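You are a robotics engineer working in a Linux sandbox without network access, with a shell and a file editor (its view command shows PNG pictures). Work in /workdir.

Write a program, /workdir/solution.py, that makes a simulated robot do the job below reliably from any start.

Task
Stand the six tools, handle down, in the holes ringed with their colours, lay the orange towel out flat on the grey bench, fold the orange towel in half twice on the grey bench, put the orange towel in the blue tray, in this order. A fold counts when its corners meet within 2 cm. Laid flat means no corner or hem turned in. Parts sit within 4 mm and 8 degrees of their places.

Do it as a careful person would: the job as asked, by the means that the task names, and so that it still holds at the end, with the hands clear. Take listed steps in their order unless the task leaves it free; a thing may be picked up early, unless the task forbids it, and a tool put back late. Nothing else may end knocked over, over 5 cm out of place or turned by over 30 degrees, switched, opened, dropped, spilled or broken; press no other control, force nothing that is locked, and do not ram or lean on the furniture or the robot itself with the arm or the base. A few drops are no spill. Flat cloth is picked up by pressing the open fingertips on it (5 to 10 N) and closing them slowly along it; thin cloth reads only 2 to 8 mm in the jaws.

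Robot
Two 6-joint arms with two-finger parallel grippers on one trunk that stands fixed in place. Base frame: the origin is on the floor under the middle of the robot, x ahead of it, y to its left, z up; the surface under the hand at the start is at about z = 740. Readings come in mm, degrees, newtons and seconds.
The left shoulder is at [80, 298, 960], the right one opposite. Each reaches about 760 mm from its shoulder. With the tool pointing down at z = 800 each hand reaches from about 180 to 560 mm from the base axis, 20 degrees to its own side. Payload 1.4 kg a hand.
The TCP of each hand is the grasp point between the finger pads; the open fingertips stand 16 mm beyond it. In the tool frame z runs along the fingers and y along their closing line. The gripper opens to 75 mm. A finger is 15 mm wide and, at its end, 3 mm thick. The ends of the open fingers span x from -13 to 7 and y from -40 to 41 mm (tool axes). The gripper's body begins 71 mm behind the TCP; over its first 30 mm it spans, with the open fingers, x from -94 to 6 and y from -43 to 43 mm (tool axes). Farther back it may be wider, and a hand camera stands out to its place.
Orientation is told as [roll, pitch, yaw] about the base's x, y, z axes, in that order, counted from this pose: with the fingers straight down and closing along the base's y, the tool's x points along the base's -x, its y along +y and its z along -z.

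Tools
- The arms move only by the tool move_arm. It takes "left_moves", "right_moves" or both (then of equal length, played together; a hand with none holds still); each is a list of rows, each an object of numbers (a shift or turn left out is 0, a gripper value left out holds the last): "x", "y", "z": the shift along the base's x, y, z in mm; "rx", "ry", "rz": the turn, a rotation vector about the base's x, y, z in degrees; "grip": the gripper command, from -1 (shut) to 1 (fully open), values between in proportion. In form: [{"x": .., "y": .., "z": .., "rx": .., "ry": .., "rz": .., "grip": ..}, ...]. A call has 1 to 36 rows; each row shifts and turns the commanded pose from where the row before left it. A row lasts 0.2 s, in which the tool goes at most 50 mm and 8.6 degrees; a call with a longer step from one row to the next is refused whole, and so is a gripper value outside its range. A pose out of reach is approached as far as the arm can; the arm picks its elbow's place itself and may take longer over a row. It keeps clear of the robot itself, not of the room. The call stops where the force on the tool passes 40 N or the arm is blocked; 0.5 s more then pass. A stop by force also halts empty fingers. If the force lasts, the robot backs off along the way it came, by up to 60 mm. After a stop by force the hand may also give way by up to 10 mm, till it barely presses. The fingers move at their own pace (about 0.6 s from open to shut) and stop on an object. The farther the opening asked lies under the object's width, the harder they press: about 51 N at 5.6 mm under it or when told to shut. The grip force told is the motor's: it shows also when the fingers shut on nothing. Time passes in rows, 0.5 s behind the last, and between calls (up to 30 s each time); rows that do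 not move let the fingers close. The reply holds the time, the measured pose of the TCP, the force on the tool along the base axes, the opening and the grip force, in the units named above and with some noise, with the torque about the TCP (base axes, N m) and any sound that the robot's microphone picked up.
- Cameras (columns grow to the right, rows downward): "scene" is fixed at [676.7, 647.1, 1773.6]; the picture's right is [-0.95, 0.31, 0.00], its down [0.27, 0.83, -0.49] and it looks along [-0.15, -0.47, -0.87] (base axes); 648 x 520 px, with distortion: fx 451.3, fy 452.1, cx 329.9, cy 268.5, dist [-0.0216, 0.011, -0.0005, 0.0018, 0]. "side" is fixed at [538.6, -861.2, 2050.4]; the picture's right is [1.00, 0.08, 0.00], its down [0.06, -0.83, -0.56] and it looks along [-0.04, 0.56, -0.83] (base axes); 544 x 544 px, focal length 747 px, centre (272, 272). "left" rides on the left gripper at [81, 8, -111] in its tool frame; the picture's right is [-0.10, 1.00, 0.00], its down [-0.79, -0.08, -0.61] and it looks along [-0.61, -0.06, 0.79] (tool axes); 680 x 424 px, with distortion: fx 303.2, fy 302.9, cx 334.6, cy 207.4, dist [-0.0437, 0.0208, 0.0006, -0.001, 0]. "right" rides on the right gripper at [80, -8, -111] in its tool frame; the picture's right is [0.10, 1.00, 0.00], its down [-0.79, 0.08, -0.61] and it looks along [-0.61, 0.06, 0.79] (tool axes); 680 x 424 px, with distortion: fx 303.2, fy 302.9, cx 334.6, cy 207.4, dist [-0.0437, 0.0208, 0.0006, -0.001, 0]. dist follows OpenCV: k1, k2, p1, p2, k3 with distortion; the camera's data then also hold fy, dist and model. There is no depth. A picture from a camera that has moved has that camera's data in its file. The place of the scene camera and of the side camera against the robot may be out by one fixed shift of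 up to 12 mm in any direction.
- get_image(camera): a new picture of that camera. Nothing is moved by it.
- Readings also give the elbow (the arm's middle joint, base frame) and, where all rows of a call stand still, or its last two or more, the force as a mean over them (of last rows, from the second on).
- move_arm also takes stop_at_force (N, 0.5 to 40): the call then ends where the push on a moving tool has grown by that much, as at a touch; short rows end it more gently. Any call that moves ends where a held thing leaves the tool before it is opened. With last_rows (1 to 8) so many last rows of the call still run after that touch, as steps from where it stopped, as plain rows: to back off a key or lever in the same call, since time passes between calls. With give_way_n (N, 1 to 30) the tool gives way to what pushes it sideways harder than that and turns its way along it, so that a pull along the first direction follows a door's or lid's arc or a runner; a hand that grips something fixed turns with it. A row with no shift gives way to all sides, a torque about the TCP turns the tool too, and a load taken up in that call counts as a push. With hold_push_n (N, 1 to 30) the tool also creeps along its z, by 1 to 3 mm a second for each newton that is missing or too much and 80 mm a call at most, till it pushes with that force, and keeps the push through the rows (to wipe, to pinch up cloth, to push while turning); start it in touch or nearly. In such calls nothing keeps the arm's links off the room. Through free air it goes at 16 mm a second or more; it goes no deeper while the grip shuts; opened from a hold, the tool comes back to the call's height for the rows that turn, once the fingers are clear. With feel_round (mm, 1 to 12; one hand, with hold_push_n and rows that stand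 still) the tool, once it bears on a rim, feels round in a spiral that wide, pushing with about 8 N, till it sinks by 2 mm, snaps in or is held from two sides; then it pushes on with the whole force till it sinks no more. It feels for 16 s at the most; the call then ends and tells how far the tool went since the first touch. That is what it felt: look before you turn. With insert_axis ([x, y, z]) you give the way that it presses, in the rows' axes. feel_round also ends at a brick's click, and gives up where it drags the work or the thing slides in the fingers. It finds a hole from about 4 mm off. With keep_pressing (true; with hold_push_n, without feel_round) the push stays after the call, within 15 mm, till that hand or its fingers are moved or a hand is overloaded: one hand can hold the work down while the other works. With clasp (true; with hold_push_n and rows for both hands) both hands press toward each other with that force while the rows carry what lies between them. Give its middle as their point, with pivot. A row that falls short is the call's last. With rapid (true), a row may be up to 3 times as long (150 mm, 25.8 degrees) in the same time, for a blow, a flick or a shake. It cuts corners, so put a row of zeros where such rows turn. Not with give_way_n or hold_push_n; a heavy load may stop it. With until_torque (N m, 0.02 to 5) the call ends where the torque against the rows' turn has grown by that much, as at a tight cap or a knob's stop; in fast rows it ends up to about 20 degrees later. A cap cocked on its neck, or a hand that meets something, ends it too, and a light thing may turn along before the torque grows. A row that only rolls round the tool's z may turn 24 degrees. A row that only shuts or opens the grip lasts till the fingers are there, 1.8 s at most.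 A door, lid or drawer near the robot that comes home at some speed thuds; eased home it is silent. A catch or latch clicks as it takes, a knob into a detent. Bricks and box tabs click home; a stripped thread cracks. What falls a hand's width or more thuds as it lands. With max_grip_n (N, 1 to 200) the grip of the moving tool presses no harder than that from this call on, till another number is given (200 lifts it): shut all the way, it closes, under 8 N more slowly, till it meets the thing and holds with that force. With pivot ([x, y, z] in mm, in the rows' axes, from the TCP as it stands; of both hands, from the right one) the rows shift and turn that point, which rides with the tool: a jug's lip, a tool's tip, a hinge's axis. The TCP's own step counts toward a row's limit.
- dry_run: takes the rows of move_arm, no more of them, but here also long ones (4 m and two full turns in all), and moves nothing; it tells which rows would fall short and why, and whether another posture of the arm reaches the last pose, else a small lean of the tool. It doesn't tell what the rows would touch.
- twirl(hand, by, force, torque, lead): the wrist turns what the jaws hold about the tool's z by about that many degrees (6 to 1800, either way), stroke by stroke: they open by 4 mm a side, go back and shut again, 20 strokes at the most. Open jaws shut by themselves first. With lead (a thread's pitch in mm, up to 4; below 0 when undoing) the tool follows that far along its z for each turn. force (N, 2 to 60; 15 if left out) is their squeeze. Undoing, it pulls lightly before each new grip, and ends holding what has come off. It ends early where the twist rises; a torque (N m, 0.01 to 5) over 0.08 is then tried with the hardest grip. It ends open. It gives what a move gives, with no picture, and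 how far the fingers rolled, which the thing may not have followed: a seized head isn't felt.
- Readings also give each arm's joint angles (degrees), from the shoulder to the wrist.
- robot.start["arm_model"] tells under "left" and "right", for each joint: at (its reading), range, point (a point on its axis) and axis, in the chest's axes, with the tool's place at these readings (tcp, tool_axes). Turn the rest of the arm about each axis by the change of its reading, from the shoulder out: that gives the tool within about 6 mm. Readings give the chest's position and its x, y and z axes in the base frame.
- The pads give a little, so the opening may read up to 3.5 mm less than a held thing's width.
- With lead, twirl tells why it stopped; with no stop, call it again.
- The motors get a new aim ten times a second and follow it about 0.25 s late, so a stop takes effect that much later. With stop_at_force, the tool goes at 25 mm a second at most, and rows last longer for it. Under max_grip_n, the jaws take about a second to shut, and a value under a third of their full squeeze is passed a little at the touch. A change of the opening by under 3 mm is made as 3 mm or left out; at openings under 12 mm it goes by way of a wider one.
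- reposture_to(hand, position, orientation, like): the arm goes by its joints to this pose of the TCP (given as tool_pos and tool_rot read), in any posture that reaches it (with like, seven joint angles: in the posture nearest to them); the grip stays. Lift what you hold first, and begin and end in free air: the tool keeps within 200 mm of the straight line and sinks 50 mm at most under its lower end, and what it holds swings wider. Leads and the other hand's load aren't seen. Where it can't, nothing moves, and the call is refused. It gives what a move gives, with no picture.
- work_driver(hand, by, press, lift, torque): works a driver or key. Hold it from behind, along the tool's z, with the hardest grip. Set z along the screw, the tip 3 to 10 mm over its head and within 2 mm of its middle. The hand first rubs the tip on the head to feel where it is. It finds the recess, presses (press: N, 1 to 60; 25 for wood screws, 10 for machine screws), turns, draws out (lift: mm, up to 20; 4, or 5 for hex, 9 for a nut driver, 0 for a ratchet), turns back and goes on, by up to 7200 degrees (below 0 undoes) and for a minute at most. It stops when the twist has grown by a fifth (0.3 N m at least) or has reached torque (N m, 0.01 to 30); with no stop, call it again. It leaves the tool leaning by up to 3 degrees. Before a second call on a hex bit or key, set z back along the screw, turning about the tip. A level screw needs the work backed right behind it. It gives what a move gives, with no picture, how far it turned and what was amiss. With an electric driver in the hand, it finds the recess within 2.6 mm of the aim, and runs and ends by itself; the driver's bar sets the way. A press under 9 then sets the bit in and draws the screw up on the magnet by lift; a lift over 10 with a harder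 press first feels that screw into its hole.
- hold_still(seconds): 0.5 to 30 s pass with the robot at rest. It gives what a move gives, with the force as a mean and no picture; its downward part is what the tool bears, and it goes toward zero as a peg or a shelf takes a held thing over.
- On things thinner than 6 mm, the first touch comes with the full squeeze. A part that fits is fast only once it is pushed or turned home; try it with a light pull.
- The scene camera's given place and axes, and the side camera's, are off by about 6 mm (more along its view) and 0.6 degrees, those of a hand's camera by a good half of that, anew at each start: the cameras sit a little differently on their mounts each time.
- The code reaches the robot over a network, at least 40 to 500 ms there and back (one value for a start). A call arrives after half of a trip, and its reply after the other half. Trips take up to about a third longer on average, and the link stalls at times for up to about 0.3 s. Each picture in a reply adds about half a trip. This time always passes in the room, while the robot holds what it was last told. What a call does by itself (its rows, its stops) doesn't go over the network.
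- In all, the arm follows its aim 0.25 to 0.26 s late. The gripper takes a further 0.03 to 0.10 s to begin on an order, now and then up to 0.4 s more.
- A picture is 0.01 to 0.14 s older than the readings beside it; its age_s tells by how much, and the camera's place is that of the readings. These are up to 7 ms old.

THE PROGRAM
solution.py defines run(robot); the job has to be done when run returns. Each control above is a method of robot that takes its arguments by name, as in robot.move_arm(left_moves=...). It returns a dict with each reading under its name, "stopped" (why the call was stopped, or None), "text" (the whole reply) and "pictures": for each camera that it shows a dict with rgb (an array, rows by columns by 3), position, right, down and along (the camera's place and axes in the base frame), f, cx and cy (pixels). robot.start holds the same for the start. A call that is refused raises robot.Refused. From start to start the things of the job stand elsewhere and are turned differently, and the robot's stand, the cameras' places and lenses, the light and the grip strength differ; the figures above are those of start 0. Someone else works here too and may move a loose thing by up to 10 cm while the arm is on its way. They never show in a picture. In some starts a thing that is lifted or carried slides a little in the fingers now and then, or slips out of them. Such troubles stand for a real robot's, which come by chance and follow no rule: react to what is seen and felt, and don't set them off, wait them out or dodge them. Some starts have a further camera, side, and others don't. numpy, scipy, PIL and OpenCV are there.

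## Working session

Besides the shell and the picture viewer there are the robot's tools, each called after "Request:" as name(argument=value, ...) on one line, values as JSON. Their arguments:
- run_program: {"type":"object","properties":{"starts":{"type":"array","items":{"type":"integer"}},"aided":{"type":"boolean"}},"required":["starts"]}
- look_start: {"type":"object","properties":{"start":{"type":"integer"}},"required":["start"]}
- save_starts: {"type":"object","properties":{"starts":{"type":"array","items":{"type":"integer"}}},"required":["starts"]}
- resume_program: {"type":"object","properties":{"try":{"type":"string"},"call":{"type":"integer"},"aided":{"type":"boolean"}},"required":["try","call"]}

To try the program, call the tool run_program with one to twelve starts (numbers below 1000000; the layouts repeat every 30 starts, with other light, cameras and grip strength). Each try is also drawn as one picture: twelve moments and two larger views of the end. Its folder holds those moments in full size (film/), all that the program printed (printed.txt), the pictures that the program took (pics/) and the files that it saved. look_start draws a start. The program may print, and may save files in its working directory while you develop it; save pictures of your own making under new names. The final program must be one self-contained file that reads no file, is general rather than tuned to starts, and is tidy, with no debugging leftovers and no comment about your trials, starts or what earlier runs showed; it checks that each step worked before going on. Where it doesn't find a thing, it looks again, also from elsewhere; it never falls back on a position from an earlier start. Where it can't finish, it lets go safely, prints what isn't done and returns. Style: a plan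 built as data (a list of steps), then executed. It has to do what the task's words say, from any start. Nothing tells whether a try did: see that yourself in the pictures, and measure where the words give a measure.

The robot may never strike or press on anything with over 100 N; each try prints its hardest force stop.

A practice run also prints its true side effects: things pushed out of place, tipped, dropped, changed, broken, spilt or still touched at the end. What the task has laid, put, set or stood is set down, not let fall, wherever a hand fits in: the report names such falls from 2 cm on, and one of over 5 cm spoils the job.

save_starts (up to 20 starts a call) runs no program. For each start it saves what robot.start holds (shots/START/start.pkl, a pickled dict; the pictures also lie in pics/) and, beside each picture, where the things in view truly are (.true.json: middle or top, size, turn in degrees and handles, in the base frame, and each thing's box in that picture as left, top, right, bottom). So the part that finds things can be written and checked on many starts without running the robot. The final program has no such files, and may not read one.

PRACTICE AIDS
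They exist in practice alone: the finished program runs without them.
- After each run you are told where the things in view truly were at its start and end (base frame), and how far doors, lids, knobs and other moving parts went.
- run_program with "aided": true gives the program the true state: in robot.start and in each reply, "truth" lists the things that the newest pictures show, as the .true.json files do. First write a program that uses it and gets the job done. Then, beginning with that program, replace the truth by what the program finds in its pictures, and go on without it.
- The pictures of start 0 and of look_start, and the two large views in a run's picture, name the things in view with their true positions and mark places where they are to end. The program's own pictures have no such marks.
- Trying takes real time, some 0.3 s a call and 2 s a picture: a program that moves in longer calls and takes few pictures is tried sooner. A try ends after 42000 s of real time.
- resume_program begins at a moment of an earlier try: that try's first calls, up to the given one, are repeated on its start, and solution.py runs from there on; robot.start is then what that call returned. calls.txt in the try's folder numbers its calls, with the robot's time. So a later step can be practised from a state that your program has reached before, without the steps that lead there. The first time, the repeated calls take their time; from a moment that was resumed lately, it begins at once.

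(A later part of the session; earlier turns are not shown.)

Request:
run_program(starts=[0,1,2,3,4,5,6,7,8,9,10,11], aided=true)

```text
start 0: the program ran to its end; ended at 230 s after 97 calls; force stops 0; side effects: towel tray was pushed out of place; picture: runs/048_start0/film.png
truly, at the start (base frame, mm): tool stand middle [621.0, 271.0, 772.0], turned -84.0 degrees; red mop brush middle [337.0, 241.0, 770.0], turned 6.0 degrees; blue ball stylus middle [379.0, 248.0, 770.0], turned 6.0 degrees; yellow sponge stick middle [422.0, 252.0, 770.0], turned 6.0 degrees; green rubber shaper middle [465.0, 260.0, 770.0], turned 6.0 degrees; purple liner brush middle [508.0, 261.0, 770.0], turned 6.0 degrees; black hole punch middle [550.0, 266.0, 770.0], turned 6.0 degrees; orange towel middle [507.0, 21.0, 763.0], its own corners [[436.0, 70.0, 743.0], [503.0, -39.0, 745.0], [629.0, -75.0, 748.0], [480.0, 72.0, 772.0]], 28% lying open; grey bench top [530.0, 15.0, 740.0], turned -90.0 degrees; blue tray top [510.0, -268.0, 744.0], turned -87.0 degrees; tool board middle [486.0, 256.0, 754.0], turned -84.0 degrees; blue tray middle [510.0, -268.0, 755.0], turned -87.0 degrees
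truly, at the end (base frame, mm): tool stand middle [621.0, 271.0, 772.0], turned -84.0 degrees; red mop brush middle [337.0, 241.0, 770.0], turned 6.0 degrees; blue ball stylus middle [379.0, 248.0, 770.0], turned 6.0 degrees; yellow sponge stick middle [422.0, 252.0, 770.0], turned 6.0 degrees; green rubber shaper middle [465.0, 260.0, 770.0], turned 6.0 degrees; purple liner brush middle [508.0, 261.0, 770.0], turned 6.0 degrees; black hole punch middle [550.0, 266.0, 770.0], turned 6.0 degrees; orange towel middle [458.0, -35.0, 744.0], its own corners [[260.0, 87.0, 744.0], [290.0, -190.0, 749.0], [682.0, -152.0, 745.0], [628.0, 133.0, 758.0]], 95% lying open; grey bench top [530.0, 15.0, 740.0], turned -90.0 degrees; blue tray top [521.0, -360.0, 744.0], turned -90.0 degrees; tool board middle [486.0, 256.0, 754.0], turned -84.0 degrees; blue tray middle [521.0, -360.0, 755.0], turned -90.0 degrees

start 1: the program ran to its end; ended at 203 s after 99 calls; force stops 0; side effects: none; picture: runs/048_start1/film.png
truly, at the start (base frame, mm): tool stand middle [625.0, 211.0, 772.0], turned -99.0 degrees; red mop brush middle [343.0, 256.0, 770.0], turned -9.0 degrees; blue ball stylus middle [386.0, 251.0, 770.0], turned -9.0 degrees; yellow sponge stick middle [428.0, 244.0, 770.0], turned -9.0 degrees; green rubber shaper middle [471.0, 241.0, 770.0], turned -9.0 degrees; purple liner brush middle [513.0, 231.0, 770.0], turned -9.0 degrees; black hole punch middle [556.0, 224.0, 770.0], turned -9.0 degrees; orange towel middle [509.0, -27.0, 762.0], its own corners [[435.0, 19.0, 743.0], [503.0, -89.0, 745.0], [628.0, -125.0, 747.0], [494.0, 34.0, 764.0]], 30% lying open; grey bench top [530.0, -35.0, 740.0], turned -90.0 degrees; blue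 tray top [501.0, -352.0, 744.0], turned -89.0 degrees; tool board middle [491.0, 231.0, 754.0], turned -99.0 degrees
truly, at the end (base frame, mm): tool stand middle [625.0, 211.0, 772.0], turned -99.0 degrees; red mop brush middle [343.0, 256.0, 770.0], turned -9.0 degrees; blue ball stylus middle [386.0, 251.0, 770.0], turned -9.0 degrees; yellow sponge stick middle [428.0, 244.0, 770.0], turned -9.0 degrees; green rubber shaper middle [471.0, 241.0, 770.0], turned -9.0 degrees; purple liner brush middle [513.0, 231.0, 770.0], turned -9.0 degrees; black hole punch middle [556.0, 224.0, 770.0], turned -9.0 degrees; orange towel middle [474.0, -131.0, 746.0], its own corners [[289.0, 29.0, 743.0], [348.0, -182.0, 743.0], [680.0, -267.0, 745.0], [668.0, -47.0, 743.0]], 86% lying open; grey bench top [530.0, -35.0, 740.0], turned -90.0 degrees; blue tray top [511.0, -393.0, 744.0], turned -90.0 degrees; tool board middle [491.0, 231.0, 754.0], turned -99.0 degrees; blue tray middle [511.0, -393.0, 755.0], turned -90.0 degrees

start 2: the program ran to its end; ended at 169 s after 81 calls; force stops 0; side effects: none; picture: runs/048_start2/film.png
truly, at the start (base frame, mm): tool stand middle [532.0, 247.0, 772.0], turned -93.0 degrees; red mop brush middle [247.0, 266.0, 770.0], turned -3.0 degrees; blue ball stylus middle [290.0, 266.0, 770.0], turned -3.0 degrees; yellow sponge stick middle [333.0, 262.0, 770.0], turned -3.0 degrees; green rubber shaper middle [376.0, 263.0, 770.0], turned -3.0 degrees; purple liner brush middle [419.0, 257.0, 770.0], turned -3.0 degrees; black hole punch middle [462.0, 254.0, 770.0], turned -3.0 degrees; orange towel middle [509.0, -77.0, 762.0], its own corners [[435.0, -31.0, 743.0], [503.0, -139.0, 745.0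], [628.0, -175.0, 747.0], [494.0, -16.0, 764.0]], 30% lying open; grey bench top [530.0, -85.0, 740.0], turned -90.0 degrees; blue tray top [507.0, -406.0, 744.0], turned -92.0 degrees; tool board middle [396.0, 255.0, 754.0], turned -93.0 degrees
truly, at the end (base frame, mm): tool stand middle [532.0, 247.0, 772.0], turned -93.0 degrees; red mop brush middle [247.0, 266.0, 770.0], turned -3.0 degrees; blue ball stylus middle [290.0, 266.0, 770.0], turned -3.0 degrees; yellow sponge stick middle [333.0, 262.0, 770.0], turned -3.0 degrees; green rubber shaper middle [376.0, 263.0, 770.0], turned -3.0 degrees; purple liner brush middle [419.0, 257.0, 770.0], turned -3.0 degrees; black hole punch middle [462.0, 254.0, 770.0], turned -3.0 degrees; orange towel middle [402.0, -105.0, 750.0], its own corners [[364.0, -129.0, 743.0], [587.0, -213.0, 750.0], [535.0, 29.0, 744.0], [242.0, 60.0, 743.0]], 62% lying open; grey bench top [530.0, -85.0, 740.0], turned -90.0 degrees; blue tray top [507.0, -406.0, 744.0], turned -92.0 degrees; tool board middle [396.0, 255.0, 754.0], turned -93.0 degrees; blue tray middle [507.0, -406.0, 755.0], turned -92.0 degrees

start 3: the program ran to its end; ended at 234 s after 99 calls; force stops 0; side effects: none; picture: runs/048_start3/film.png
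truly, at the start (base frame, mm): tool stand middle [526.0, 233.0, 772.0], turned -98.0 degrees; red mop brush middle [244.0, 274.0, 770.0], turned -8.0 degrees; blue ball stylus middle [287.0, 270.0, 770.0], turned -8.0 degrees; yellow sponge stick middle [329.0, 263.0, 770.0], turned -8.0 degrees; green rubber shaper middle [372.0, 261.0, 770.0], turned -8.0 degrees; purple liner brush middle [414.0, 251.0, 770.0], turned -8.0 degrees; black hole punch middle [457.0, 245.0, 770.0], turned -8.0 degrees; orange towel middle [459.0, -77.0, 762.0], its own corners [[385.0, -31.0, 743.0], [453.0, -139.0, 745.0], [578.0, -175.0, 747.0], [444.0, -16.0, 764.0]], 30% lying open; grey bench top [480.0, -85.0, 740.0], turned -90.0 degrees; blue tray top [564.0, -375.0, 744.0], turned -92.0 degrees; tool board middle [392.0, 251.0, 754.0], turned -98.0 degrees
truly, at the end (base frame, mm): tool stand middle [526.0, 233.0, 772.0], turned -98.0 degrees; red mop brush middle [244.0, 274.0, 770.0], turned -8.0 degrees; blue ball stylus middle [287.0, 270.0, 770.0], turned -8.0 degrees; yellow sponge stick middle [329.0, 263.0, 770.0], turned -8.0 degrees; green rubber shaper middle [372.0, 261.0, 770.0], turned -8.0 degrees; purple liner brush middle [414.0, 251.0, 770.0], turned -8.0 degrees; black hole punch middle [457.0, 245.0, 770.0], turned -8.0 degrees; orange towel middle [417.0, -85.0, 749.0], its own corners [[272.0, -48.0, 743.0], [564.0, -55.0, 743.0], [571.0, -22.0, 743.0], [275.0, -35.0, 743.0]], 43% lying open; grey bench top [480.0, -85.0, 740.0], turned -90.0 degrees; blue tray top [564.0, -375.0, 744.0], turned -92.0 degrees; tool board middle [392.0, 251.0, 754.0], turned -98.0 degrees; blue tray middle [564.0, -375.0, 755.0], turned -92.0 degrees

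start 4: the program ran to its end; ended at 188 s after 83 calls; force stops 0; side effects: none; picture: runs/048_start4/film.png
truly, at the start (base frame, mm): tool stand middle [616.0, 345.0, 772.0], turned -87.0 degrees; red mop brush middle [330.0, 334.0, 770.0], turned 3.0 degrees; blue ball stylus middle [373.0, 338.0, 770.0], turned 3.0 degrees; yellow sponge stick middle [416.0, 339.0, 770.0], turned 3.0 degrees; green rubber shaper middle [459.0, 345.0, 770.0], turned 3.0 degrees; purple liner brush middle [502.0, 343.0, 770.0], turned 3.0 degrees; black hole punch middle [545.0, 344.0, 770.0], turned 3.0 degrees; orange towel middle [509.0, 23.0, 762.0], its own corners [[435.0, 69.0, 743.0], [503.0, -39.0, 745.0], [628.0, -75.0, 747.0], [494.0, 84.0, 764.0]], 30% lying open; grey bench top [530.0, 15.0, 740.0], turned -90.0 degrees; blue tray top [431.0, -328.0, 744.0], turned -86.0 degrees; blue tray middle [431.0, -328.0, 755.0], turned -86.0 degrees; tool board middle [480.0, 339.0, 754.0], turned -87.0 degrees
truly, at the end (base frame, mm): tool stand middle [616.0, 345.0, 772.0], turned -87.0 degrees; red mop brush middle [330.0, 334.0, 770.0], turned 3.0 degrees; blue ball stylus middle [373.0, 338.0, 770.0], turned 3.0 degrees; yellow sponge stick middle [416.0, 339.0, 770.0], turned 3.0 degrees; green rubber shaper middle [459.0, 345.0, 770.0], turned 3.0 degrees; purple liner brush middle [502.0, 343.0, 770.0], turned 3.0 degrees; black hole punch middle [545.0, 344.0, 770.0], turned 3.0 degrees; orange towel middle [480.0, -17.0, 743.0], its own corners [[268.0, 121.0, 743.0], [281.0, -162.0, 748.0], [690.0, -158.0, 744.0], [674.0, 138.0, 744.0]], 99% lying open; grey bench top [530.0, 15.0, 740.0], turned -90.0 degrees; blue tray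 top [431.0, -328.0, 744.0], turned -86.0 degrees; blue tray middle [431.0, -328.0, 755.0], turned -86.0 degrees; tool board middle [480.0, 339.0, 754.0], turned -87.0 degrees

start 5: the program ran to its end; ended at 209 s after 98 calls; force stops 0; side effects: none; picture: runs/048_start5/film.png
truly, at the start (base frame, mm): tool stand middle [501.0, 239.0, 772.0], turned -93.0 degrees; red mop brush middle [216.0, 254.0, 770.0], turned -3.0 degrees; blue ball stylus middle [259.0, 254.0, 770.0], turned -3.0 degrees; yellow sponge stick middle [302.0, 251.0, 770.0], turned -3.0 degrees; green rubber shaper middle [345.0, 253.0, 770.0], turned -3.0 degrees; purple liner brush middle [388.0, 247.0, 770.0], turned -3.0 degrees; black hole punch middle [431.0, 245.0, 770.0], turned -3.0 degrees; orange towel middle [457.0, 22.0, 763.0], its own corners [[386.0, 70.0, 743.0], [453.0, -39.0, 745.0], [579.0, -75.0, 747.0], [462.0, 134.0, 806.0]], 28% lying open; grey bench top [480.0, 15.0, 740.0], turned -90.0 degrees; blue tray top [373.0, -318.0, 744.0], turned -95.0 degrees; tool board middle [365.0, 245.0, 754.0], turned -93.0 degrees; blue tray middle [373.0, -318.0, 755.0], turned -95.0 degrees
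truly, at the end (base frame, mm): tool stand middle [501.0, 239.0, 772.0], turned -93.0 degrees; red mop brush middle [216.0, 254.0, 770.0], turned -3.0 degrees; blue ball stylus middle [259.0, 254.0, 770.0], turned -3.0 degrees; yellow sponge stick middle [302.0, 251.0, 770.0], turned -3.0 degrees; green rubber shaper middle [345.0, 253.0, 770.0], turned -3.0 degrees; purple liner brush middle [388.0, 247.0, 770.0], turned -3.0 degrees; black hole punch middle [431.0, 245.0, 770.0], turned -3.0 degrees; orange towel middle [418.0, -38.0, 746.0], its own corners [[244.0, 102.0, 747.0], [246.0, -191.0, 752.0], [652.0, -142.0, 743.0], [495.0, 74.0, 743.0]], 85% lying open; grey bench top [480.0, 15.0, 740.0], turned -90.0 degrees; blue tray top [378.0, -362.0, 744.0], turned -90.0 degrees; tool board middle [365.0, 245.0, 754.0], turned -93.0 degrees; blue tray middle [378.0, -362.0, 755.0], turned -90.0 degrees

start 6: the program ran to its end; ended at 268 s after 138 calls; force stops 0; side effects: none; picture: runs/048_start6/film.png
truly, at the start (base frame, mm): tool stand middle [601.0, 297.0, 772.0], turned -96.0 degrees; red mop brush middle [318.0, 330.0, 770.0], turned -6.0 degrees; blue ball stylus middle [361.0, 327.0, 770.0], turned -6.0 degrees; yellow sponge stick middle [403.0, 322.0, 770.0], turned -6.0 degrees; green rubber shaper middle [447.0, 320.0, 770.0], turned -6.0 degrees; purple liner brush middle [489.0, 312.0, 770.0], turned -6.0 degrees; black hole punch middle [532.0, 307.0, 770.0], turned -6.0 degrees; orange towel middle [459.0, 23.0, 762.0], its own corners [[385.0, 69.0, 743.0], [453.0, -39.0, 745.0], [578.0, -75.0, 747.0], [444.0, 84.0, 764.0]], 30% lying open; grey bench top [480.0, 15.0, 740.0], turned -90.0 degrees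; blue tray top [511.0, -317.0, 744.0], turned -91.0 degrees; tool board middle [466.0, 312.0, 754.0], turned -96.0 degrees
truly, at the end (base frame, mm): tool stand middle [601.0, 297.0, 772.0], turned -96.0 degrees; red mop brush middle [318.0, 330.0, 770.0], turned -6.0 degrees; blue ball stylus middle [361.0, 327.0, 770.0], turned -6.0 degrees; yellow sponge stick middle [403.0, 322.0, 770.0], turned -6.0 degrees; green rubber shaper middle [447.0, 320.0, 770.0], turned -6.0 degrees; purple liner brush middle [489.0, 312.0, 770.0], turned -6.0 degrees; black hole punch middle [532.0, 307.0, 770.0], turned -6.0 degrees; orange towel middle [466.0, -314.0, 757.0], its own corners [[508.0, -286.0, 771.0], [522.0, -203.0, 766.0], [541.0, -233.0, 754.0], [543.0, -228.0, 762.0]], 27% lying open; grey bench top [480.0, 15.0, 740.0], turned -90.0 degrees; blue tray top [511.0, -317.0, 744.0], turned -91.0 degrees; tool board middle [466.0, 312.0, 754.0], turned -96.0 degrees; blue tray middle [511.0, -317.0, 755.0], turned -91.0 degrees

start 7: the program crashed; ended at 174 s after 85 calls; force stops 0; side effects: class towel is still touched; picture: runs/048_start7/film.png
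truly, at the start (base frame, mm): tool stand middle [581.0, 291.0, 772.0], turned -82.0 degrees; red mop brush middle [298.0, 252.0, 770.0], turned 8.0 degrees; blue ball stylus middle [340.0, 260.0, 770.0], turned 8.0 degrees; yellow sponge stick middle [383.0, 266.0, 770.0], turned 8.0 degrees; green rubber shaper middle [425.0, 275.0, 770.0], turned 8.0 degrees; purple liner brush middle [468.0, 278.0, 770.0], turned 8.0 degrees; black hole punch middle [511.0, 283.0, 770.0], turned 8.0 degrees; orange towel middle [459.0, -27.0, 762.0], its own corners [[385.0, 19.0, 743.0], [453.0, -89.0, 745.0], [578.0, -125.0, 747.0], [444.0, 34.0, 764.0]], 30% lying open; grey bench top [480.0, -35.0, 740.0], turned -90.0 degrees; blue tray top [352.0, -332.0, 744.0], turned -99.0 degrees; tool board middle [446.0, 272.0, 754.0], turned -82.0 degrees; blue tray middle [352.0, -332.0, 755.0], turned -99.0 degrees
truly, at the end (base frame, mm): tool stand middle [581.0, 291.0, 772.0], turned -82.0 degrees; red mop brush middle [298.0, 252.0, 770.0], turned 8.0 degrees; blue ball stylus middle [340.0, 260.0, 770.0], turned 8.0 degrees; yellow sponge stick middle [383.0, 266.0, 770.0], turned 8.0 degrees; green rubber shaper middle [425.0, 275.0, 770.0], turned 8.0 degrees; purple liner brush middle [468.0, 278.0, 770.0], turned 8.0 degrees; black hole punch middle [511.0, 283.0, 770.0], turned 8.0 degrees; orange towel middle [427.0, -40.0, 761.0], its own corners [[409.0, 150.0, 856.0], [350.0, 28.0, 743.0], [591.0, -226.0, 755.0], [509.0, -107.0, 743.0]], 38% lying open; grey bench top [480.0, -35.0, 740.0], turned -90.0 degrees; blue tray top [353.0, -359.0, 744.0], turned -91.0 degrees; tool board middle [446.0, 272.0, 754.0], turned -82.0 degrees; blue tray middle [353.0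, -359.0, 755.0], turned -91.0 degrees
 p in enumerate(path)) for arm, path in paths.items()})
Traceback (most recent call last):
  File "solution.py", line 2274, in run
    left = execute(scene, [Step('', lambda s: 0, None, 1)] + build_plan(scene)[6:])
  File "solution.py", line 2154, in execute
    step.action(scene)
    ~~~~~~~~~~~^^^^^^^
  File "solution.py", line 1972, in lay_flat
    take_edge(scene, take_diagonal(scene, make_room(scene)))
    ~~~~~~~~~^^^^^^^^^^^^^^^^^^^^^^^^^^^^^^^^^^^^^^^^^^^^^^^
  File "solution.py", line 1952, in take_edge
    take_tip(scene, rig.right, min(tips, key=lambda tip: length(tip.point - expected)), [(origin + [450, -115, 0], 10), (origin + [35, -115, 0], 45)])
    ~~~~~~~~^^^^^^^^^^^^^^^^^^^^^^^^^^^^^^^^^^^^^^^^^^^^^^^^^^^^^^^^^^^^^^^^^^^^^^^^^^^^^^^^^^^^^^^^^^^^^^^^^^^^^^^^^^^^^^^^^^^^^^^^^^^^^^^^^^^^^^^^^^
  File "solution.py", line 1759, in take_tip
    carry_cloth(scene, {arm: [(tips_of(pose) + 45 * UP + 20 * along(tip.inward), pose[1])]}, rest=0)
    ~~~~~~~~~~~^^^^^^^^^^^^^^^^^^^^^^^^^^^^^^^^^^^^^^^^^^^^^^^^^^^^^^^^^^^^^^^^^^^^^^^^^^^^^^^^^^^^^
  File "solution.py", line 1700, in carry_cloth
    done = carry(scene, ways, speed, rest)
  File "solution.py", line 1454, in carry
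    LOG('   carry', {arm.name[0]: ' '.join('%d/%d/%d/%d' % (yaw_of(p[1]), np.degrees(np.arccos(-p[1][2, 2])), arm.slack(p), scene.room(arm, p, arm.width, paths[rig.other(arm)][k] if len(paths) > 1 else None)) for k, p in enumerate(path)) for arm, path in paths.items()})
                                  ~~~~~~~~^^^^^^^^^^^^^^^^^^^^^^^^^^^^^^^^^^^^^^^^^^^^^^^^^^^^^^^^^^^^^^^^^^^^^^^^^^^^^^^^^^^^^^^^^^^^^^^^^^^^^^^^^^^^^^^^^^^^^^^^^^^^^^^^^^^^^^^^^^^^^^^^^^^^^^^^^^^^^^^^^^^^^^^^^^^^^^^^^^^^^^^^^^^^^^^^^^^
  File "solution.py", line 1454, in <genexpr>
    LOG('   carry', {arm.name[0]: ' '.join('%d/%d/%d/%d' % (yaw_of(p[1]), np.degrees(np.arccos(-p[1][2, 2])), arm.slack(p), scene.room(arm, p, arm.width, paths[rig.other(arm)][k] if len(paths) > 1 else None)) for k, p in enumerate(path)) for arm, path in paths.items()})
                                           ~~~~~~~~~~~~~~^~~~~~~~~~~~~~~~~~~~~~~~~~~~~~~~~~~~~~~~~~~~~~~~~~~~~~~~~~~~~~~~~~~~~~~~~~~~~~~~~~~~~~~~~~~~~~~~~~~~~~~~~~~~~~~~~~~~~~~~~~~~~~~~~~~~~~~~~~~~~~~~~~~~~~~
ValueError: cannot convert float NaN to integer

start 8: the program ran to its end; ended at 176 s after 87 calls; force stops 0; side effects: towel tray was pushed out of place; picture: runs/048_start8/film.png
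truly, at the start (base frame, mm): tool stand middle [562.0, 202.0, 772.0], turned -110.0 degrees; red mop brush middle [295.0, 302.0, 770.0], turned -20.0 degrees; blue ball stylus middle [336.0, 289.0, 770.0], turned -20.0 degrees; yellow sponge stick middle [376.0, 273.0, 770.0], turned -20.0 degrees; green rubber shaper middle [418.0, 262.0, 770.0], turned -20.0 degrees; purple liner brush middle [457.0, 244.0, 770.0], turned -20.0 degrees; black hole punch middle [497.0, 228.0, 770.0], turned -20.0 degrees; orange towel middle [508.0, -28.0, 762.0], its own corners [[435.0, 20.0, 743.0], [503.0, -89.0, 745.0], [628.0, -124.0, 747.0], [490.0, 29.0, 764.0]], 29% lying open; grey bench top [530.0, -35.0, 740.0], turned -90.0 degrees; blue tray top [479.0, -308.0, 744.0], turned -94.0 degrees; tool board middle [435.0, 248.0, 754.0], turned -110.0 degrees; blue tray middle [479.0, -308.0, 755.0], turned -94.0 degrees
truly, at the end (base frame, mm): tool stand middle [562.0, 202.0, 772.0], turned -110.0 degrees; red mop brush middle [295.0, 302.0, 770.0], turned -20.0 degrees; blue ball stylus middle [336.0, 289.0, 770.0], turned -20.0 degrees; yellow sponge stick middle [376.0, 273.0, 770.0], turned -20.0 degrees; green rubber shaper middle [418.0, 262.0, 770.0], turned -20.0 degrees; purple liner brush middle [457.0, 244.0, 770.0], turned -20.0 degrees; black hole punch middle [497.0, 228.0, 770.0], turned -20.0 degrees; orange towel middle [438.0, -76.0, 752.0], its own corners [[323.0, -6.0, 784.0], [372.0, -36.0, 743.0], [618.0, -246.0, 748.0], [491.0, -163.0, 743.0]], 41% lying open; grey bench top [530.0, -35.0, 740.0], turned -90.0 degrees; blue tray top [483.0, -407.0, 744.0], turned -91.0 degrees; tool board middle [435.0, 248.0, 754.0], turned -110.0 degrees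; blue tray middle [483.0, -407.0, 755.0], turned -91.0 degrees
Could not lay the towel flat: no free corner shows.

start 9: the program ran to its end; ended at 198 s after 98 calls; force stops 0; side effects: towel tray was pushed out of place; picture: runs/048_start9/film.png
truly, at the start (base frame, mm): tool stand middle [630.0, 307.0, 772.0], turned -70.0 degrees; red mop brush middle [361.0, 211.0, 770.0], turned 20.0 degrees; blue ball stylus middle [401.0, 228.0, 770.0], turned 20.0 degrees; yellow sponge stick middle [442.0, 241.0, 770.0], turned 20.0 degrees; green rubber shaper middle [481.0, 260.0, 770.0], turned 20.0 degrees; purple liner brush middle [522.0, 271.0, 770.0], turned 20.0 degrees; black hole punch middle [563.0, 285.0, 770.0], turned 20.0 degrees; orange towel middle [509.0, -27.0, 762.0], its own corners [[435.0, 19.0, 743.0], [503.0, -89.0, 745.0], [628.0, -125.0, 747.0], [494.0, 34.0, 764.0]], 30% lying open; grey bench top [530.0, -35.0, 740.0], turned -90.0 degrees; blue tray top [441.0, -336.0, 744.0], turned -79.0 degrees; tool board middle [502.0, 260.0, 754.0], turned -70.0 degrees; blue tray middle [441.0, -336.0, 755.0], turned -79.0 degrees
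truly, at the end (base frame, mm): tool stand middle [630.0, 307.0, 772.0], turned -70.0 degrees; red mop brush middle [361.0, 211.0, 770.0], turned 20.0 degrees; blue ball stylus middle [401.0, 228.0, 770.0], turned 20.0 degrees; yellow sponge stick middle [442.0, 241.0, 770.0], turned 20.0 degrees; green rubber shaper middle [481.0, 260.0, 770.0], turned 20.0 degrees; purple liner brush middle [522.0, 271.0, 770.0], turned 20.0 degrees; black hole punch middle [563.0, 285.0, 770.0], turned 20.0 degrees; orange towel middle [501.0, -104.0, 744.0], its own corners [[301.0, 31.0, 743.0], [335.0, -208.0, 743.0], [653.0, -244.0, 743.0], [631.0, 51.0, 743.0]], 89% lying open; grey bench top [530.0, -35.0, 740.0], turned -90.0 degrees; blue tray top [451.0, -388.0, 744.0], turned -90.0 degrees; blue tray middle [451.0, -388.0, 755.0], turned -90.0 degrees; tool board middle [502.0, 260.0, 754.0], turned -70.0 degrees

start 10: the program ran to its end; ended at 197 s after 98 calls; force stops 0; side effects: none; picture: runs/048_start10/film.png
truly, at the start (base frame, mm): tool stand middle [559.0, 347.0, 772.0], turned -87.0 degrees; red mop brush middle [273.0, 335.0, 770.0], turned 3.0 degrees; blue ball stylus middle [316.0, 339.0, 770.0], turned 3.0 degrees; yellow sponge stick middle [359.0, 340.0, 770.0], turned 3.0 degrees; green rubber shaper middle [402.0, 346.0, 770.0], turned 3.0 degrees; purple liner brush middle [445.0, 344.0, 770.0], turned 3.0 degrees; black hole punch middle [488.0, 346.0, 770.0], turned 3.0 degrees; orange towel middle [459.0, 23.0, 762.0], its own corners [[385.0, 69.0, 743.0], [453.0, -39.0, 745.0], [578.0, -75.0, 747.0], [444.0, 84.0, 764.0]], 30% lying open; grey bench top [480.0, 15.0, 740.0], turned -90.0 degrees; blue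 tray top [413.0, -296.0, 744.0], turned -73.0 degrees; tool board middle [423.0, 340.0, 754.0], turned -87.0 degrees; blue tray middle [413.0, -296.0, 755.0], turned -73.0 degrees
truly, at the end (base frame, mm): tool stand middle [559.0, 347.0, 772.0], turned -87.0 degrees; red mop brush middle [273.0, 335.0, 770.0], turned 3.0 degrees; blue ball stylus middle [316.0, 339.0, 770.0], turned 3.0 degrees; yellow sponge stick middle [359.0, 340.0, 770.0], turned 3.0 degrees; green rubber shaper middle [402.0, 346.0, 770.0], turned 3.0 degrees; purple liner brush middle [445.0, 344.0, 770.0], turned 3.0 degrees; black hole punch middle [488.0, 346.0, 770.0], turned 3.0 degrees; orange towel middle [448.0, -18.0, 744.0], its own corners [[265.0, 149.0, 743.0], [317.0, -108.0, 743.0], [635.0, -186.0, 743.0], [664.0, 107.0, 743.0]], 95% lying open; grey bench top [480.0, 15.0, 740.0], turned -90.0 degrees; blue tray top [413.0, -298.0, 744.0], turned -90.0 degrees; tool board middle [423.0, 340.0, 754.0], turned -87.0 degrees; blue tray middle [413.0, -298.0, 755.0], turned -90.0 degrees

start 11: the program ran to its end; ended at 192 s after 95 calls; force stops 0; side effects: none; picture: runs/048_start11/film.png
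truly, at the start (base frame, mm): tool stand middle [588.0, 245.0, 772.0], turned -97.0 degrees; red mop brush middle [306.0, 283.0, 770.0], turned -7.0 degrees; blue ball stylus middle [348.0, 280.0, 770.0], turned -7.0 degrees; yellow sponge stick middle [391.0, 273.0, 770.0], turned -7.0 degrees; green rubber shaper middle [434.0, 271.0, 770.0], turned -7.0 degrees; purple liner brush middle [476.0, 262.0, 770.0], turned -7.0 degrees; black hole punch middle [519.0, 256.0, 770.0], turned -7.0 degrees; orange towel middle [506.0, 22.0, 763.0], its own corners [[436.0, 70.0, 743.0], [503.0, -39.0, 745.0], [629.0, -74.0, 747.0], [479.0, 71.0, 773.0]], 28% lying open; blue tray top [579.0, -314.0, 744.0], turned -85.0 degrees; tool board middle [454.0, 262.0, 754.0], turned -97.0 degrees
truly, at the end (base frame, mm): tool stand middle [588.0, 245.0, 772.0], turned -97.0 degrees; red mop brush middle [306.0, 283.0, 770.0], turned -7.0 degrees; blue ball stylus middle [348.0, 280.0, 770.0], turned -7.0 degrees; yellow sponge stick middle [391.0, 273.0, 770.0], turned -7.0 degrees; green rubber shaper middle [434.0, 271.0, 770.0], turned -7.0 degrees; purple liner brush middle [476.0, 262.0, 770.0], turned -7.0 degrees; black hole punch middle [519.0, 256.0, 770.0], turned -7.0 degrees; orange towel middle [478.0, -93.0, 745.0], its own corners [[284.0, 64.0, 743.0], [346.0, -123.0, 743.0], [682.0, -238.0, 756.0], [670.0, 42.0, 750.0]], 90% lying open; grey bench top [530.0, 15.0, 740.0], turned -90.0 degrees; blue tray top [575.0, -359.0, 744.0], turned -91.0 degrees; tool board middle [454.0, 262.0, 754.0], turned -97.0 degrees; blue tray middle [575.0, -359.0, 755.0], turned -91.0 degrees
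```

```bash
cd /workdir; for s in 0 1 2 3 4 5; do echo "=== $s"; grep -v "carry\|travel\|sight [lrs][a-z]* [0-9]\|survey\|anchor" runs/048_start$s/log.txt | cut -c1-230; done
```

```text
=== 0
  66.1 #29 {'stop': 1, 'high': 105}
  66.1 #29 STEP 
  66.1 #29 STEP lay the towel flat
  71.5 #34    tray rs [ 512.  -268.9] 2.58 [248. 304. 256. 320.] 0.99
  71.5 #34 workplace [275. -49.] 129.0 -141.99
  78.9 #36    tray r [ 502.6 -269.9] 2.82 [  0. 112. 176. 248.] 0.99
  88.2 #41   wall 2.6 [  0. 117.  29.] [ 512. -364.  740.] [-1.6  0.   2.6]
  99.3 #49    tray rs [ 521.8 -362.7] -0.78 [200. 296. 256. 312.] 0.99
  99.3 #49 workplace [275. -49.] 129.0 -240.98
  99.3 #49   tips [(-39, 'r', [626, -74], 0.07), (-23, 'r', [474, -72], 0.13), (-6, 'r', [430, -4], 0.17), (0, 'r', [422, 36], 0.17)]
 110.8 #51   tip right [626. -74. 740.] 120.25 13.2 30.25 seen [628. -78. 740.] 125.88 0.08 | [[436,70,743],[503,-39,745],[629,-75,748],[480,72,772]] 0.28
 116.1 #54   low [1.9 1.6 6.1] [0.8 0.  2.4]
 119.8 #55   shut [ 1.3 -1.2 -0.6] [6.1 2.4 3.7] 3.2 | [[436,70,743],[503,-39,745],[617,-54,748],[482,71,773]] 0.28
 139.3 #63   trail [ 307.8 -187.3  960.3] [582.  54. 740.] 179.19 0.04 363.03 | [[564,84,743],[489,-136,769],[308,-189,955],[399,-106,749]] 0.34
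 145.8 #65   tip left [582.  54. 740.] 179.19 15.2 -90.81 seen [584.  48. 740.] 167.26 0.11 | [[564,84,743],[489,-136,769],[308,-189,954],[399,-106,749]] 0.34
 151.4 #68   low [0.8 1.4 9.6] [-0.2  0.7  3.2]
 155.0 #69   shut [ 5.2 -1.   7.9] [ 5.1 -1.6  5.6] 3.8 | [[578,80,743],[492,-137,766],[308,-190,954],[401,-102,748]] 0.32
 164.7 #71   diagonal 3.2 2.9 | [[218,64,1034],[280,-23,765],[454,-259,1025],[367,-101,807]] 0.22
 179.0 #79   tips [([662, -170], 141, 0.08), ([306, 136], 39, 0.07), ([286, -30], 20, 0.15), ([496, 136], 148, 0.27), ([416, -98], 55, 0.27)] expected [335. -39. 740.] | [[394,126,877],[288,-35,754],[663,-175,753],[421,-81,743]] 0
 187.7 #81   tip right [286. -30. 740.] 20.54 3.2 -69.46 seen [290. -32. 740.] 26.04 0.18 | [[395,126,877],[288,-35,754],[663,-175,753],[421,-81,743]] 0.53
 193.2 #84   low [-1.3 -1.2  2.9] [0.1 0.  2. ]
 196.9 #85   shut [-0.4  1.3  1.5] [-2.5 -1.2  4.8] 6.1 | [[397,128,878],[310,-23,755],[657,-171,753],[418,-80,743]] 0.52
 208.7 #88   edge 2.6 4.9 | [[687,59,1152],[713,-161,1150],[744,-165,791],[741,118,839]] 0.15
 217.3 #90   down 2.6 4.9 | [[284,88,755],[306,-171,764],[682,-152,745],[628,133,758]] 0.92
 227.2 #97   slab [[255, 82], [269, -212], [685, -153], [632, 136]] [420.9 295.6 380.7 295.3] [264. 400. 312. 368.] 0.83 lack [ 6.8 34.   6.2  6.1] | [[260,87,744],[290,-190,749],[682,-152,745],[628,133,758]] 0.95
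 227.2 #97 NOT DONE lay the towel flat open 0.95 top 774.0 pairs [279. 485. 371. 394. 468. 290.] by height [[0, 0, 744], [422, -239, 745], [30, -277, 749], [368, 46, 758]] tray ([521.0, -360.0, 755.0], -90.0)
 227.2 #97 LEFT ['lay the towel flat', 'fold the towel in half', 'fold the towel in half again', 'put the towel in the tray', 'put the tray back']
=== 1
  58.9 #29 {'stop': 1, 'high': 195}
  58.9 #29 STEP 
  58.9 #29 STEP lay the towel flat
  64.1 #34    tray rs [ 495.3 -355.7] 0.9 [256. 304. 248. 312.] 0.98
  64.1 #34 workplace [275.  -83.4] 94.61 -232.92
  69.8 #36    tray r [ 485.4 -355.3] 1.12 [  0.  96. 184. 240.] 1.0
  78.0 #41   wall 2.4 [  0. 117.  29.] [ 495.3 -398.4  740. ] [-0.1 -0.2  2.7]
  87.6 #49    tray rs [ 505.  -397.7] 0.06 [256. 304. 240. 312.] 0.97
  87.6 #49 workplace [275.  -83.4] 94.61 -276.85
  87.6 #49   tips [(-41, 'r', [620, -128], 0.07), (-18, 'r', [484, -130], 0.16), (-17, 'r', [422, -58], 0.15), (-11, 'r', [416, -12], 0.13)]
  96.5 #51   tip right [ 620. -128.  740.] 120.26 11.2 30.26 seen [ 616. -132.  740.] 121.44 0.11 | [[435,19,743],[503,-89,745],[628,-125,747],[494,34,764]] 0.3
 102.2 #55   low [-0.6  0.8  5. ] [-0.4 -0.3  1.9]
 105.8 #56   shut [-0.4 -4.2 -2.6] [4.9 1.4 3.4] 3.7 | [[434,19,743],[503,-89,745],[615,-108,753],[499,33,763]] 0.3
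 123.0 #63   trail [ 307.7 -220.2  961.3] [646.   2. 740.] -159.04 0.02 404.6 | [[655,6,743],[455,-106,743],[318,-220,968],[432,-229,743]] 0.44
 128.5 #65   tip left [646.   2. 740.] -159.04 52.4 -49.04 seen [644.   2. 740.] -159.34 0.1 | [[655,6,743],[455,-106,743],[317,-221,968],[432,-229,743]] 0.44
 135.5 #70   low [ 0.7 -1.5  3.8] [-2.8  1.2  0.9]
 138.9 #71   shut [ 4.5 -0.6  0.7] [ 6.1 -2.5  3. ] 3.4 | [[636,-7,744],[457,-106,743],[317,-221,968],[430,-230,743]] 0.41
 146.8 #73   diagonal 3.4 2.4 | [[259,42,1024],[289,-38,806],[460,-293,1041],[444,-165,779]] 0.29
 159.9 #81   tips [([636, -234], 143, 0.07), ([352, 38], -62, 0.2), ([392, 44], -102, 0.21), ([320, 0], -15, 0.22), ([468, 24], -118, 0.29)] expected [335.  -73.4 740. ] | [[434,107,855],[380,-5,743],[636,-244,760],[460,-159,743]]
 164.9 #83   tip right [320.   0. 740.] -15.35 27.72 74.65 seen [500. -18. 740.] 150.1 0.06 | [[434,107,855],[380,-5,743],[636,-244,760],[460,-159,743]] 0.41
 168.2 #85   low [1.5 2.3 5.1] [-1.3 -0.9  4. ]
 171.5 #86   shut [0.4 4.1 2.9] [-2.9 -2.   6.7] 7.8 | [[435,107,855],[371,3,742],[624,-241,759],[452,-150,743]] 0.39
 183.6 #89   edge 3.4 7.5 | [[725,17,1149],[737,-185,1135],[820,-217,835],[705,-60,784]] 0.12
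 193.3 #92   down 3.4 7.5 | [[321,14,748],[346,-181,742],[680,-267,745],[668,-47,743]] 0.8
 202.5 #99   slab [[272, 29], [247, -265], [671, -270], [674, -19]] [424.4 296.5 404.9 251.1] [152. 376. 120. 320.] 0.72 lack [10.2 80.7 12.5 19.8] | [[289,29,743],[348,-182,743],[680,-267,745],[668,-47,743]] 0.86
 202.5 #99 NOT DONE lay the towel flat open 0.86 top 773.0 pairs [219. 490. 387. 343. 347. 220.] by height [[0, 0, 743], [59, -211, 743], [379, -76, 743], [391, -296, 745]] tray ([511.0, -393.0, 755.0], -90.0)
 202.5 #99 LEFT ['lay the towel flat', 'fold the towel in half', 'fold the towel in half again', 'put the towel in the tray', 'put the tray back']
=== 2
  57.0 #29 {'stop': 1, 'high': 105}
  57.0 #29 STEP 
  57.0 #29 STEP lay the towel flat
  62.0 #34    tray rs [ 514.9 -396.6] -0.58 [ 64. 296. 224. 288.] 0.99
  62.0 #34 workplace [245.  -33.5] 144.53 -274.43
  62.0 #34   tips [(-38, 'r', [480, -170], 0.08), (-31, 'r', [628, -166], 0.1), (-26, 'r', [494, 56], 0.12), (-16, 'r', [426, -64], 0.15)]
  69.3 #36   tip right [ 480. -170.  740.] 58.85 0.0 -31.15 seen [ 532. -178.  740.] 122.52 0.1 | [[435,-31,743],[503,-139,745],[628,-175,747],[494,-16,764]] 0.3
  74.7 #40   low [1.8 0.2 3.4] [1.3 0.4 1.6]
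  78.0 #41   shut [-1.1 -3.4 -6. ] [-6.  -2.4  2.2] 4.3 | [[433,-31,743],[491,-144,743],[629,-178,747],[496,-16,763]] 0.3
  93.4 #48   trail [ 276.2 -170.7  958.1] [464.  -6. 740.] -145.51 0.06 248.25 | [[267,-202,743],[267,-183,930],[280,-133,743],[463,-7,746]] 0.3
  98.2 #50   tip left [464.  -6. 740.] -145.51 3.2 -55.51 seen [464.  -6. 740.] -144.42 0.08 | [[267,-202,743],[267,-183,930],[280,-133,743],[463,-7,746]] 0.3
 101.4 #52   low [0.1 0.3 4.6] [-0.7  0.8  1.9]
 105.0 #53   shut [2.4 1.4 3.6] [ 5.3 -4.   5.2] 3.9 | [[267,-202,743],[267,-183,929],[278,-132,743],[445,-20,747]] 0.29
 112.3 #55   diagonal 3.9 4.3 | [[339,-198,801],[412,-221,1008],[289,-71,838],[233,65,1031]] 0.3
 125.3 #63   tips [([372, 62], -21, 0.03), ([360, -24], 17, 0.04), ([508, 30], -170, 0.08), ([544, -180], 127, 0.07), ([380, -174], 39, 0.1), ([488, 62], -139, 0.17), ([560, -124], 178, 0.2), ([444, 94], -99, 0.25)] expected [305.
 133.2 #65   tip right [360. -24. 740.] 17.87 0.0 -72.13 seen [358. -22. 740.] 21.5 0.05 | [[379,-182,743],[566,-116,751],[357,-30,743],[411,123,864]] 0.38
 138.8 #69   low [1.6 1.  3.9] [-0.9  0.3  2.6]
 142.2 #70   shut [4.9 5.1 1.7] [-3.  -1.6  4.2] 4.3 | [[374,-178,743],[566,-115,746],[345,-31,743],[412,123,864]] 0.37
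 151.8 #72   edge 3.5 3.9 | [[661,-126,966],[755,-165,860],[697,19,908],[677,36,1156]] 0.17
 159.7 #74   down 3.5 3.5 | [[363,-129,743],[587,-213,750],[535,29,744],[282,53,759]] 0.59
 168.1 #81   slab [[233, 72], [235, -200], [591, -238], [527, 38]] [357.3 273.8 295.6 284. ] [184. 224. 144. 296.] 0.62 lack [14.3 79.5 27.4  4.7] | [[364,-129,743],[587,-213,750],[535,29,744],[242,60,743]] 0.62
 168.1 #81 NOT DONE lay the towel flat open 0.62 top 777.0 pairs [238. 233. 225. 248. 440. 295.] by height [[0, 0, 743], [-122, 189, 743], [171, 158, 744], [223, -84, 750]] tray ([507.0, -406.0, 755.0], -92.0)
 168.1 #81 LEFT ['lay the towel flat', 'fold the towel in half', 'fold the towel in half again', 'put the towel in the tray', 'put the tray back']
=== 3
  64.4 #29 {'stop': 1, 'high': 195}
  64.4 #29 STEP 
  64.4 #29 STEP lay the towel flat
  69.7 #34    tray rs [ 556.9 -373.5] -2.49 [248. 184. 192. 336.] 1.0
  69.7 #34 workplace [245.  -56.3] 121.69 -247.62
  69.7 #34   tips [(-35, 'r', [570, -174], 0.11), (-27, 'r', [446, 56], 0.13), (-25, 'r', [416, -172], 0.13), (-24, 'r', [362, -64], 0.13)]
  78.0 #36   tip right [ 570. -174.  740.] 119.17 6.4 29.17 seen [ 570. -176.  740.] 124.64 0.08 | [[385,-31,743],[453,-139,745],[578,-175,747],[444,-16,764]] 0.3
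  86.1 #41   low [ 0.5 -0.3  5.1] [ 0.2 -0.2  1.6]
  89.7 #42   shut [-3.3 -3.8 -3.3] [4.5 0.9 3.5] 4.0 | [[384,-31,743],[453,-139,745],[563,-157,752],[449,-17,763]] 0.3
 106.3 #49   trail [ 279.4 -193.6  961. ] [570.  70. 740.] -126.29 0.08 389.23 | [[580,70,743],[443,-121,743],[286,-197,968],[362,-251,747]] 0.38
 112.4 #51   tip left [570.  70. 740.] -126.29 8.8 -36.29 seen [572.  68. 740.] -128.13 0.06 | [[580,70,743],[443,-121,743],[286,-197,968],[362,-251,747]] 0.38
 117.8 #54   low [-2.1 -0.3  2.7] [-2.1  2.3  4.3]
 121.4 #55   shut [ 2.  -0.5  3. ] [ 5.  -2.3  5.1] 4.8 | [[566,49,746],[443,-121,743],[285,-198,967],[362,-250,747]] 0.36
 129.2 #57   diagonal 4.6 2.4 | [[224,66,1029],[243,-32,793],[427,-270,1042],[459,-125,796]] 0.35
 143.1 #65   tips [([264, 62], -30, 0.09), ([626, -198], 137, 0.07), ([476, -178], 48, 0.17), ([272, 12], 2, 0.29)] expected [305.  -46.3 740. ] | [[400,129,861],[307,-12,743],[633,-203,756],[549,-90,743]] 0.43
 148.2 #67   tip right [272.  12. 740.] 2.05 19.97 92.05 seen [278.  28. 740.] -21.28 0.27 | [[400,129,861],[307,-12,743],[633,-203,756],[549,-90,743]] 0.43
 154.0 #70   low [-0.3 -0.2  2.1] [0.3 1.3 2.7]
 157.6 #71   shut [-2.9  1.5  0.7] [-2.2 -1.1  4.7] 5.6 | [[401,129,861],[273,-4,744],[614,-211,749],[545,-88,743]] 0.44
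 170.4 #74   edge 4.6 5.2 | [[692,45,1151],[682,-190,1134],[690,-233,785],[736,51,771]] 0.1
 179.3 #76   down 4.6 5.2 | [[290,45,752],[272,-197,754],[673,-217,744],[673,77,743]] 0.99
 188.4 #83   slab [[251, 74], [254, -223], [670, -219], [669, 79]] [415.8 297.7 418.5 298.1] [304. 424. 304. 424.] 1.0 lack [6.9 5.6 5.6 6.2] | [[262,67,743],[261,-221,743],[673,-217,744],[673,77,743]] 1.0
 188.4 #83 DONE lay the towel flat open 1.0 top 749.0 pairs [288. 500. 411. 412. 508. 294.] by height [[0, 0, 743], [-1, -288, 743], [411, 10, 743], [411, -284, 744]] tray ([564.0, -375.0, 755.0], -92.0)
 188.4 #83 checkpoint lay the towel flat
 188.4 #83 STEP fold the towel in half
 197.9 #85   sight left [[-4.0, -2.0], [-6.0, -4.0], [1.0, -3.0], [-4.0, 1.0]] [272. 168. 280. 224.] 1.0 44.94 21.49
 197.9 #86   sight right [[9.0, 2.0], [2.0, 2.0], [-4.0, 0.0], [-4.0, -1.0]] [ 72. 344. 152.   0.] 1.0 21.21 9.33
 203.7 #89   low [-0.3 -0.7  4.3] [ 0.9 -0.1  3.2] [-1.4  0.8  2.6] [-0.3 -0.2  1.7]
 207.3 #90   shut [-0.1  0.5  3.2] [-2.5  0.7  5. ] 4.8 [-6.9  0.  -3.2] [-2.7  0.3  3.6] 5.0 | [[285,71,743],[286,-222,743],[650,-221,745],[654,75,743]] 0.92
 215.4 #91   hang 4.6 4.4 | [[274,75,752],[566,47,769],[571,53,776],[279,91,751]] 0.1
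 231.7 #99   slab [[261, -9], [258, -172], [556, -188], [564, -11]] [298.  162.9 303.1 177.3] [184. 312. 200. 320.] 0.84 lack [2.4 4.6 6.1 0.9] | [[272,-48,743],[564,-55,743],[571,-22,743],[275,-35,743]] 0.43
 231.7 #99 NOT DONE fold the towel in half open 0.43 top 763.0 pairs [292. 300.  13.  34. 290. 296.] by height [[0, 0, 743], [292, -7, 743], [299, 26, 743], [3, 13, 743]] tray ([564.0, -375.0, 755.0], -92.0)
 231.7 #99 LEFT ['fold the towel in half', 'fold the towel in half again', 'put the towel in the tray', 'put the tray back']
=== 4
  64.2 #29 {'stop': 1, 'high': 105}
  64.2 #29 STEP 
  64.2 #29 STEP lay the towel flat
  69.3 #34    tray rs [ 423.3 -319.9] 3.59 [248. 240. 248. 328.] 0.99
  69.3 #34 workplace [273.7   4.7] 225.84 -190.27
  69.3 #34   tips [(-30, 'r', [618, -66], 0.1), (-20, 'r', [484, 156], 0.12), (-4, 'r', [496, -68], 0.18), (-3, 'r', [418, 6], 0.2)]
  77.2 #36   tip right [618. -66. 740.] 122.75 13.2 32.75 seen [616. -68. 740.] 124.56 0.08 | [[435,69,743],[503,-39,745],[628,-75,747],[494,84,764]] 0.3
  82.4 #39   low [ 0.1 -0.3  2.4] [0.6 0.3 1.2]
  86.0 #40   shut [ 0.3 -3.5 -1.6] [5.8 2.4 4.1] 3.4 | [[434,69,743],[503,-39,745],[614,-56,748],[499,84,764]] 0.3
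 103.5 #47   trail [ 304.5 -134.1  959.1] [594. 130. 740.] -137.0 0.2 388.66 | [[617,117,748],[435,-47,743],[314,-140,958],[439,-61,756]] 0.34
 109.5 #49   tip left [594. 130. 740.] -137.0 8.8 -47.0 seen [602. 126. 740.] -120.31 0.21 | [[617,117,748],[435,-47,743],[314,-141,958],[439,-61,756]] 0.34
 115.0 #52   low [-1.2  0.7  2.1] [-3.3  1.   4.1]
 118.6 #53   shut [1.1 1.7 1.4] [ 4.9 -1.3  4.3] 5.2 | [[604,100,751],[435,-46,743],[314,-141,958],[442,-59,756]] 0.32
 126.5 #55   diagonal 5.0 3.1 | [[264,130,1034],[294,37,803],[456,-216,1027],[370,-109,780]] 0.27
 140.5 #63   tips [([432, 182], -110, 0.04), ([602, -162], 126, 0.06), ([388, -98], 36, 0.08), ([322, 60], 5, 0.17), ([610, -114], -165, 0.27)] expected [333.7  14.7 740. ] | [[438,190,864],[346,44,743],[610,-176,751],[396,-105,74
 145.3 #65   tip right [322.  60. 740.] 5.08 13.07 95.08 seen [316.  66. 740.] 2.93 0.2 | [[438,190,864],[346,44,743],[610,-176,751],[396,-105,744]] 0.4
 152.9 #70   low [-0.8 -1.1  1.8] [ 0.6 -0.5  2.4]
 156.5 #71   shut [-1.8  1.   0.3] [-2.1 -1.5  4.1] 4.3 | [[440,190,865],[336,48,743],[604,-170,751],[391,-104,744]] 0.39
 168.2 #74   edge 5.0 4.3 | [[728,112,1142],[722,-142,1135],[739,-186,794],[722,108,777]] 0.12
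 177.2 #76   down 5.0 4.1 | [[322,122,752],[313,-142,752],[690,-158,744],[674,138,744]] 0.93
 186.2 #83   slab [[256, 121], [275, -168], [684, -152], [665, 141]] [409.8 290.9 409.7 294.5] [304. 384. 288. 416.] 0.9 lack [ 1.4 11.8 46.9 29.6] | [[268,121,743],[281,-162,748],[690,-158,744],[674,138,744]] 0.99
 186.2 #83 NOT DONE lay the towel flat open 0.99 top 751.0 pairs [283. 506. 406. 409. 494. 296.] by height [[0, 0, 743], [422, -279, 744], [406, 17, 744], [13, -283, 748]] tray ([431.0, -328.0, 755.0], -86.0)
 186.2 #83 LEFT ['lay the towel flat', 'fold the towel in half', 'fold the towel in half again', 'put the towel in the tray', 'put the tray back']
=== 5
  61.0 #29 {'stop': 1, 'high': 105}
  61.0 #29 STEP 
  61.0 #29 STEP lay the towel flat
  66.0 #34    tray rs [ 374.9 -324.5] -6.21 [  0. 200. 152. 256.] 0.9
  66.0 #34 workplace [245. -58.] 119.97 -191.19
  72.8 #36    tray r [ 368.8 -329.8] -5.06 [  0.  80. 184. 248.] 1.0
  81.3 #41   wall 2.4 [  0. 117.  29.] [ 374.9 -373.   740. ] [ 0.5 -0.5  3.7]
  91.2 #49    tray rs [ 377.  -368.5] -1.37 [  0. 232. 128. 280.] 0.82
  91.2 #49 workplace [245. -58.] 119.97 -246.55
  91.2 #49   tips [(-48, 'r', [578, -82], 0.1), (-15, 'r', [382, -8], 0.16), (-7, 'r', [428, -76], 0.24), (1, 'r', [376, 34], 0.16)]
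 100.6 #51   tip right [578. -82. 740.] 117.69 8.8 27.69 seen [576. -90. 740.] 121.41 0.06 | [[386,70,743],[453,-39,745],[579,-75,747],[462,134,806]] 0.28
 106.8 #55   low [1.2 1.2 4.6] [ 0.5 -0.7  2. ]
 110.3 #56   shut [ 0.5 -4.  -2.2] [5.5 2.3 4.3] 3.4 | [[386,70,743],[453,-39,745],[565,-57,756],[462,134,806]] 0.29
 128.5 #64   trail [ 277.  -197.4  960.1] [522.  60. 740.] -102.51 0.05 348.31 | [[518,70,743],[391,-171,743],[281,-194,970],[339,-171,743]] 0.41
 133.9 #66   tip left [522.  60. 740.] -102.51 6.4 -12.51 seen [522.  58. 740.] -91.1 0.1 | [[518,70,743],[391,-171,743],[281,-194,970],[339,-171,743]] 0.41
 138.7 #69   low [ 0.  -1.7  5. ] [ 1.7 -0.5  4.5]
 142.2 #70   shut [1.6 2.2 4.2] [-5.8  4.1  4.9] 6.2 | [[518,48,743],[390,-171,743],[281,-195,970],[339,-171,743]] 0.39
 149.7 #72   diagonal 4.6 3.1 | [[216,68,1028],[238,-15,788],[425,-260,1041],[332,-111,819]] 0.23
 163.0 #80   tips [([578, -212], 120, 0.12), ([444, 76], -125, 0.16), ([256, -10], 10, 0.17), ([592, -130], -162, 0.29)] expected [305. -48. 740.] | [[387,137,854],[253,-7,755],[574,-209,743],[388,-91,743]] 0.45
 170.8 #82   tip right [256. -10. 740.] 10.87 16.4 -69.13 seen [252. -16. 740.] 19.46 0.2 | [[388,137,854],[253,-7,755],[574,-209,743],[388,-91,743]] 0.45
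 175.9 #85   low [ 0.7 -0.9  2.5] [ 0.3 -1.1  3.2]
 179.4 #86   shut [1.1 1.1 1.3] [-2.5 -1.4  5.6] 4.8 | [[404,170,854],[275,3,757],[572,-207,743],[383,-88,743]] 0.45
 190.7 #89   edge 4.3 4.6 | [[677,92,1129],[680,-155,1152],[741,-155,799],[638,104,866]] 0.14
 199.2 #91   down 3.8 4.6 | [[265,89,753],[279,-169,763],[652,-142,743],[495,74,743]] 0.81
 207.9 #98   slab [[239, 365], [235, -211], [652, -162], [526, 397]] [420.1 576.7 288.5 574.5] [304. 424. 192.   0.] 0.72 lack [ 0.3 24.4 11.1 46.1] | [[244,102,747],[246,-191,752],[652,-142,743],[495,74,743]] 0.85
 207.9 #98 NOT DONE lay the towel flat open 0.85 top 780.0 pairs [293. 475. 253. 409. 364. 267.] by height [[0, 0, 743], [157, -216, 743], [-251, 28, 747], [-249, -265, 752]] tray ([378.0, -362.0, 755.0], -90.0)
 207.9 #98 LEFT ['lay the towel flat', 'fold the towel in half', 'fold the towel in half again', 'put the towel in the tray', 'put the tray back']
```

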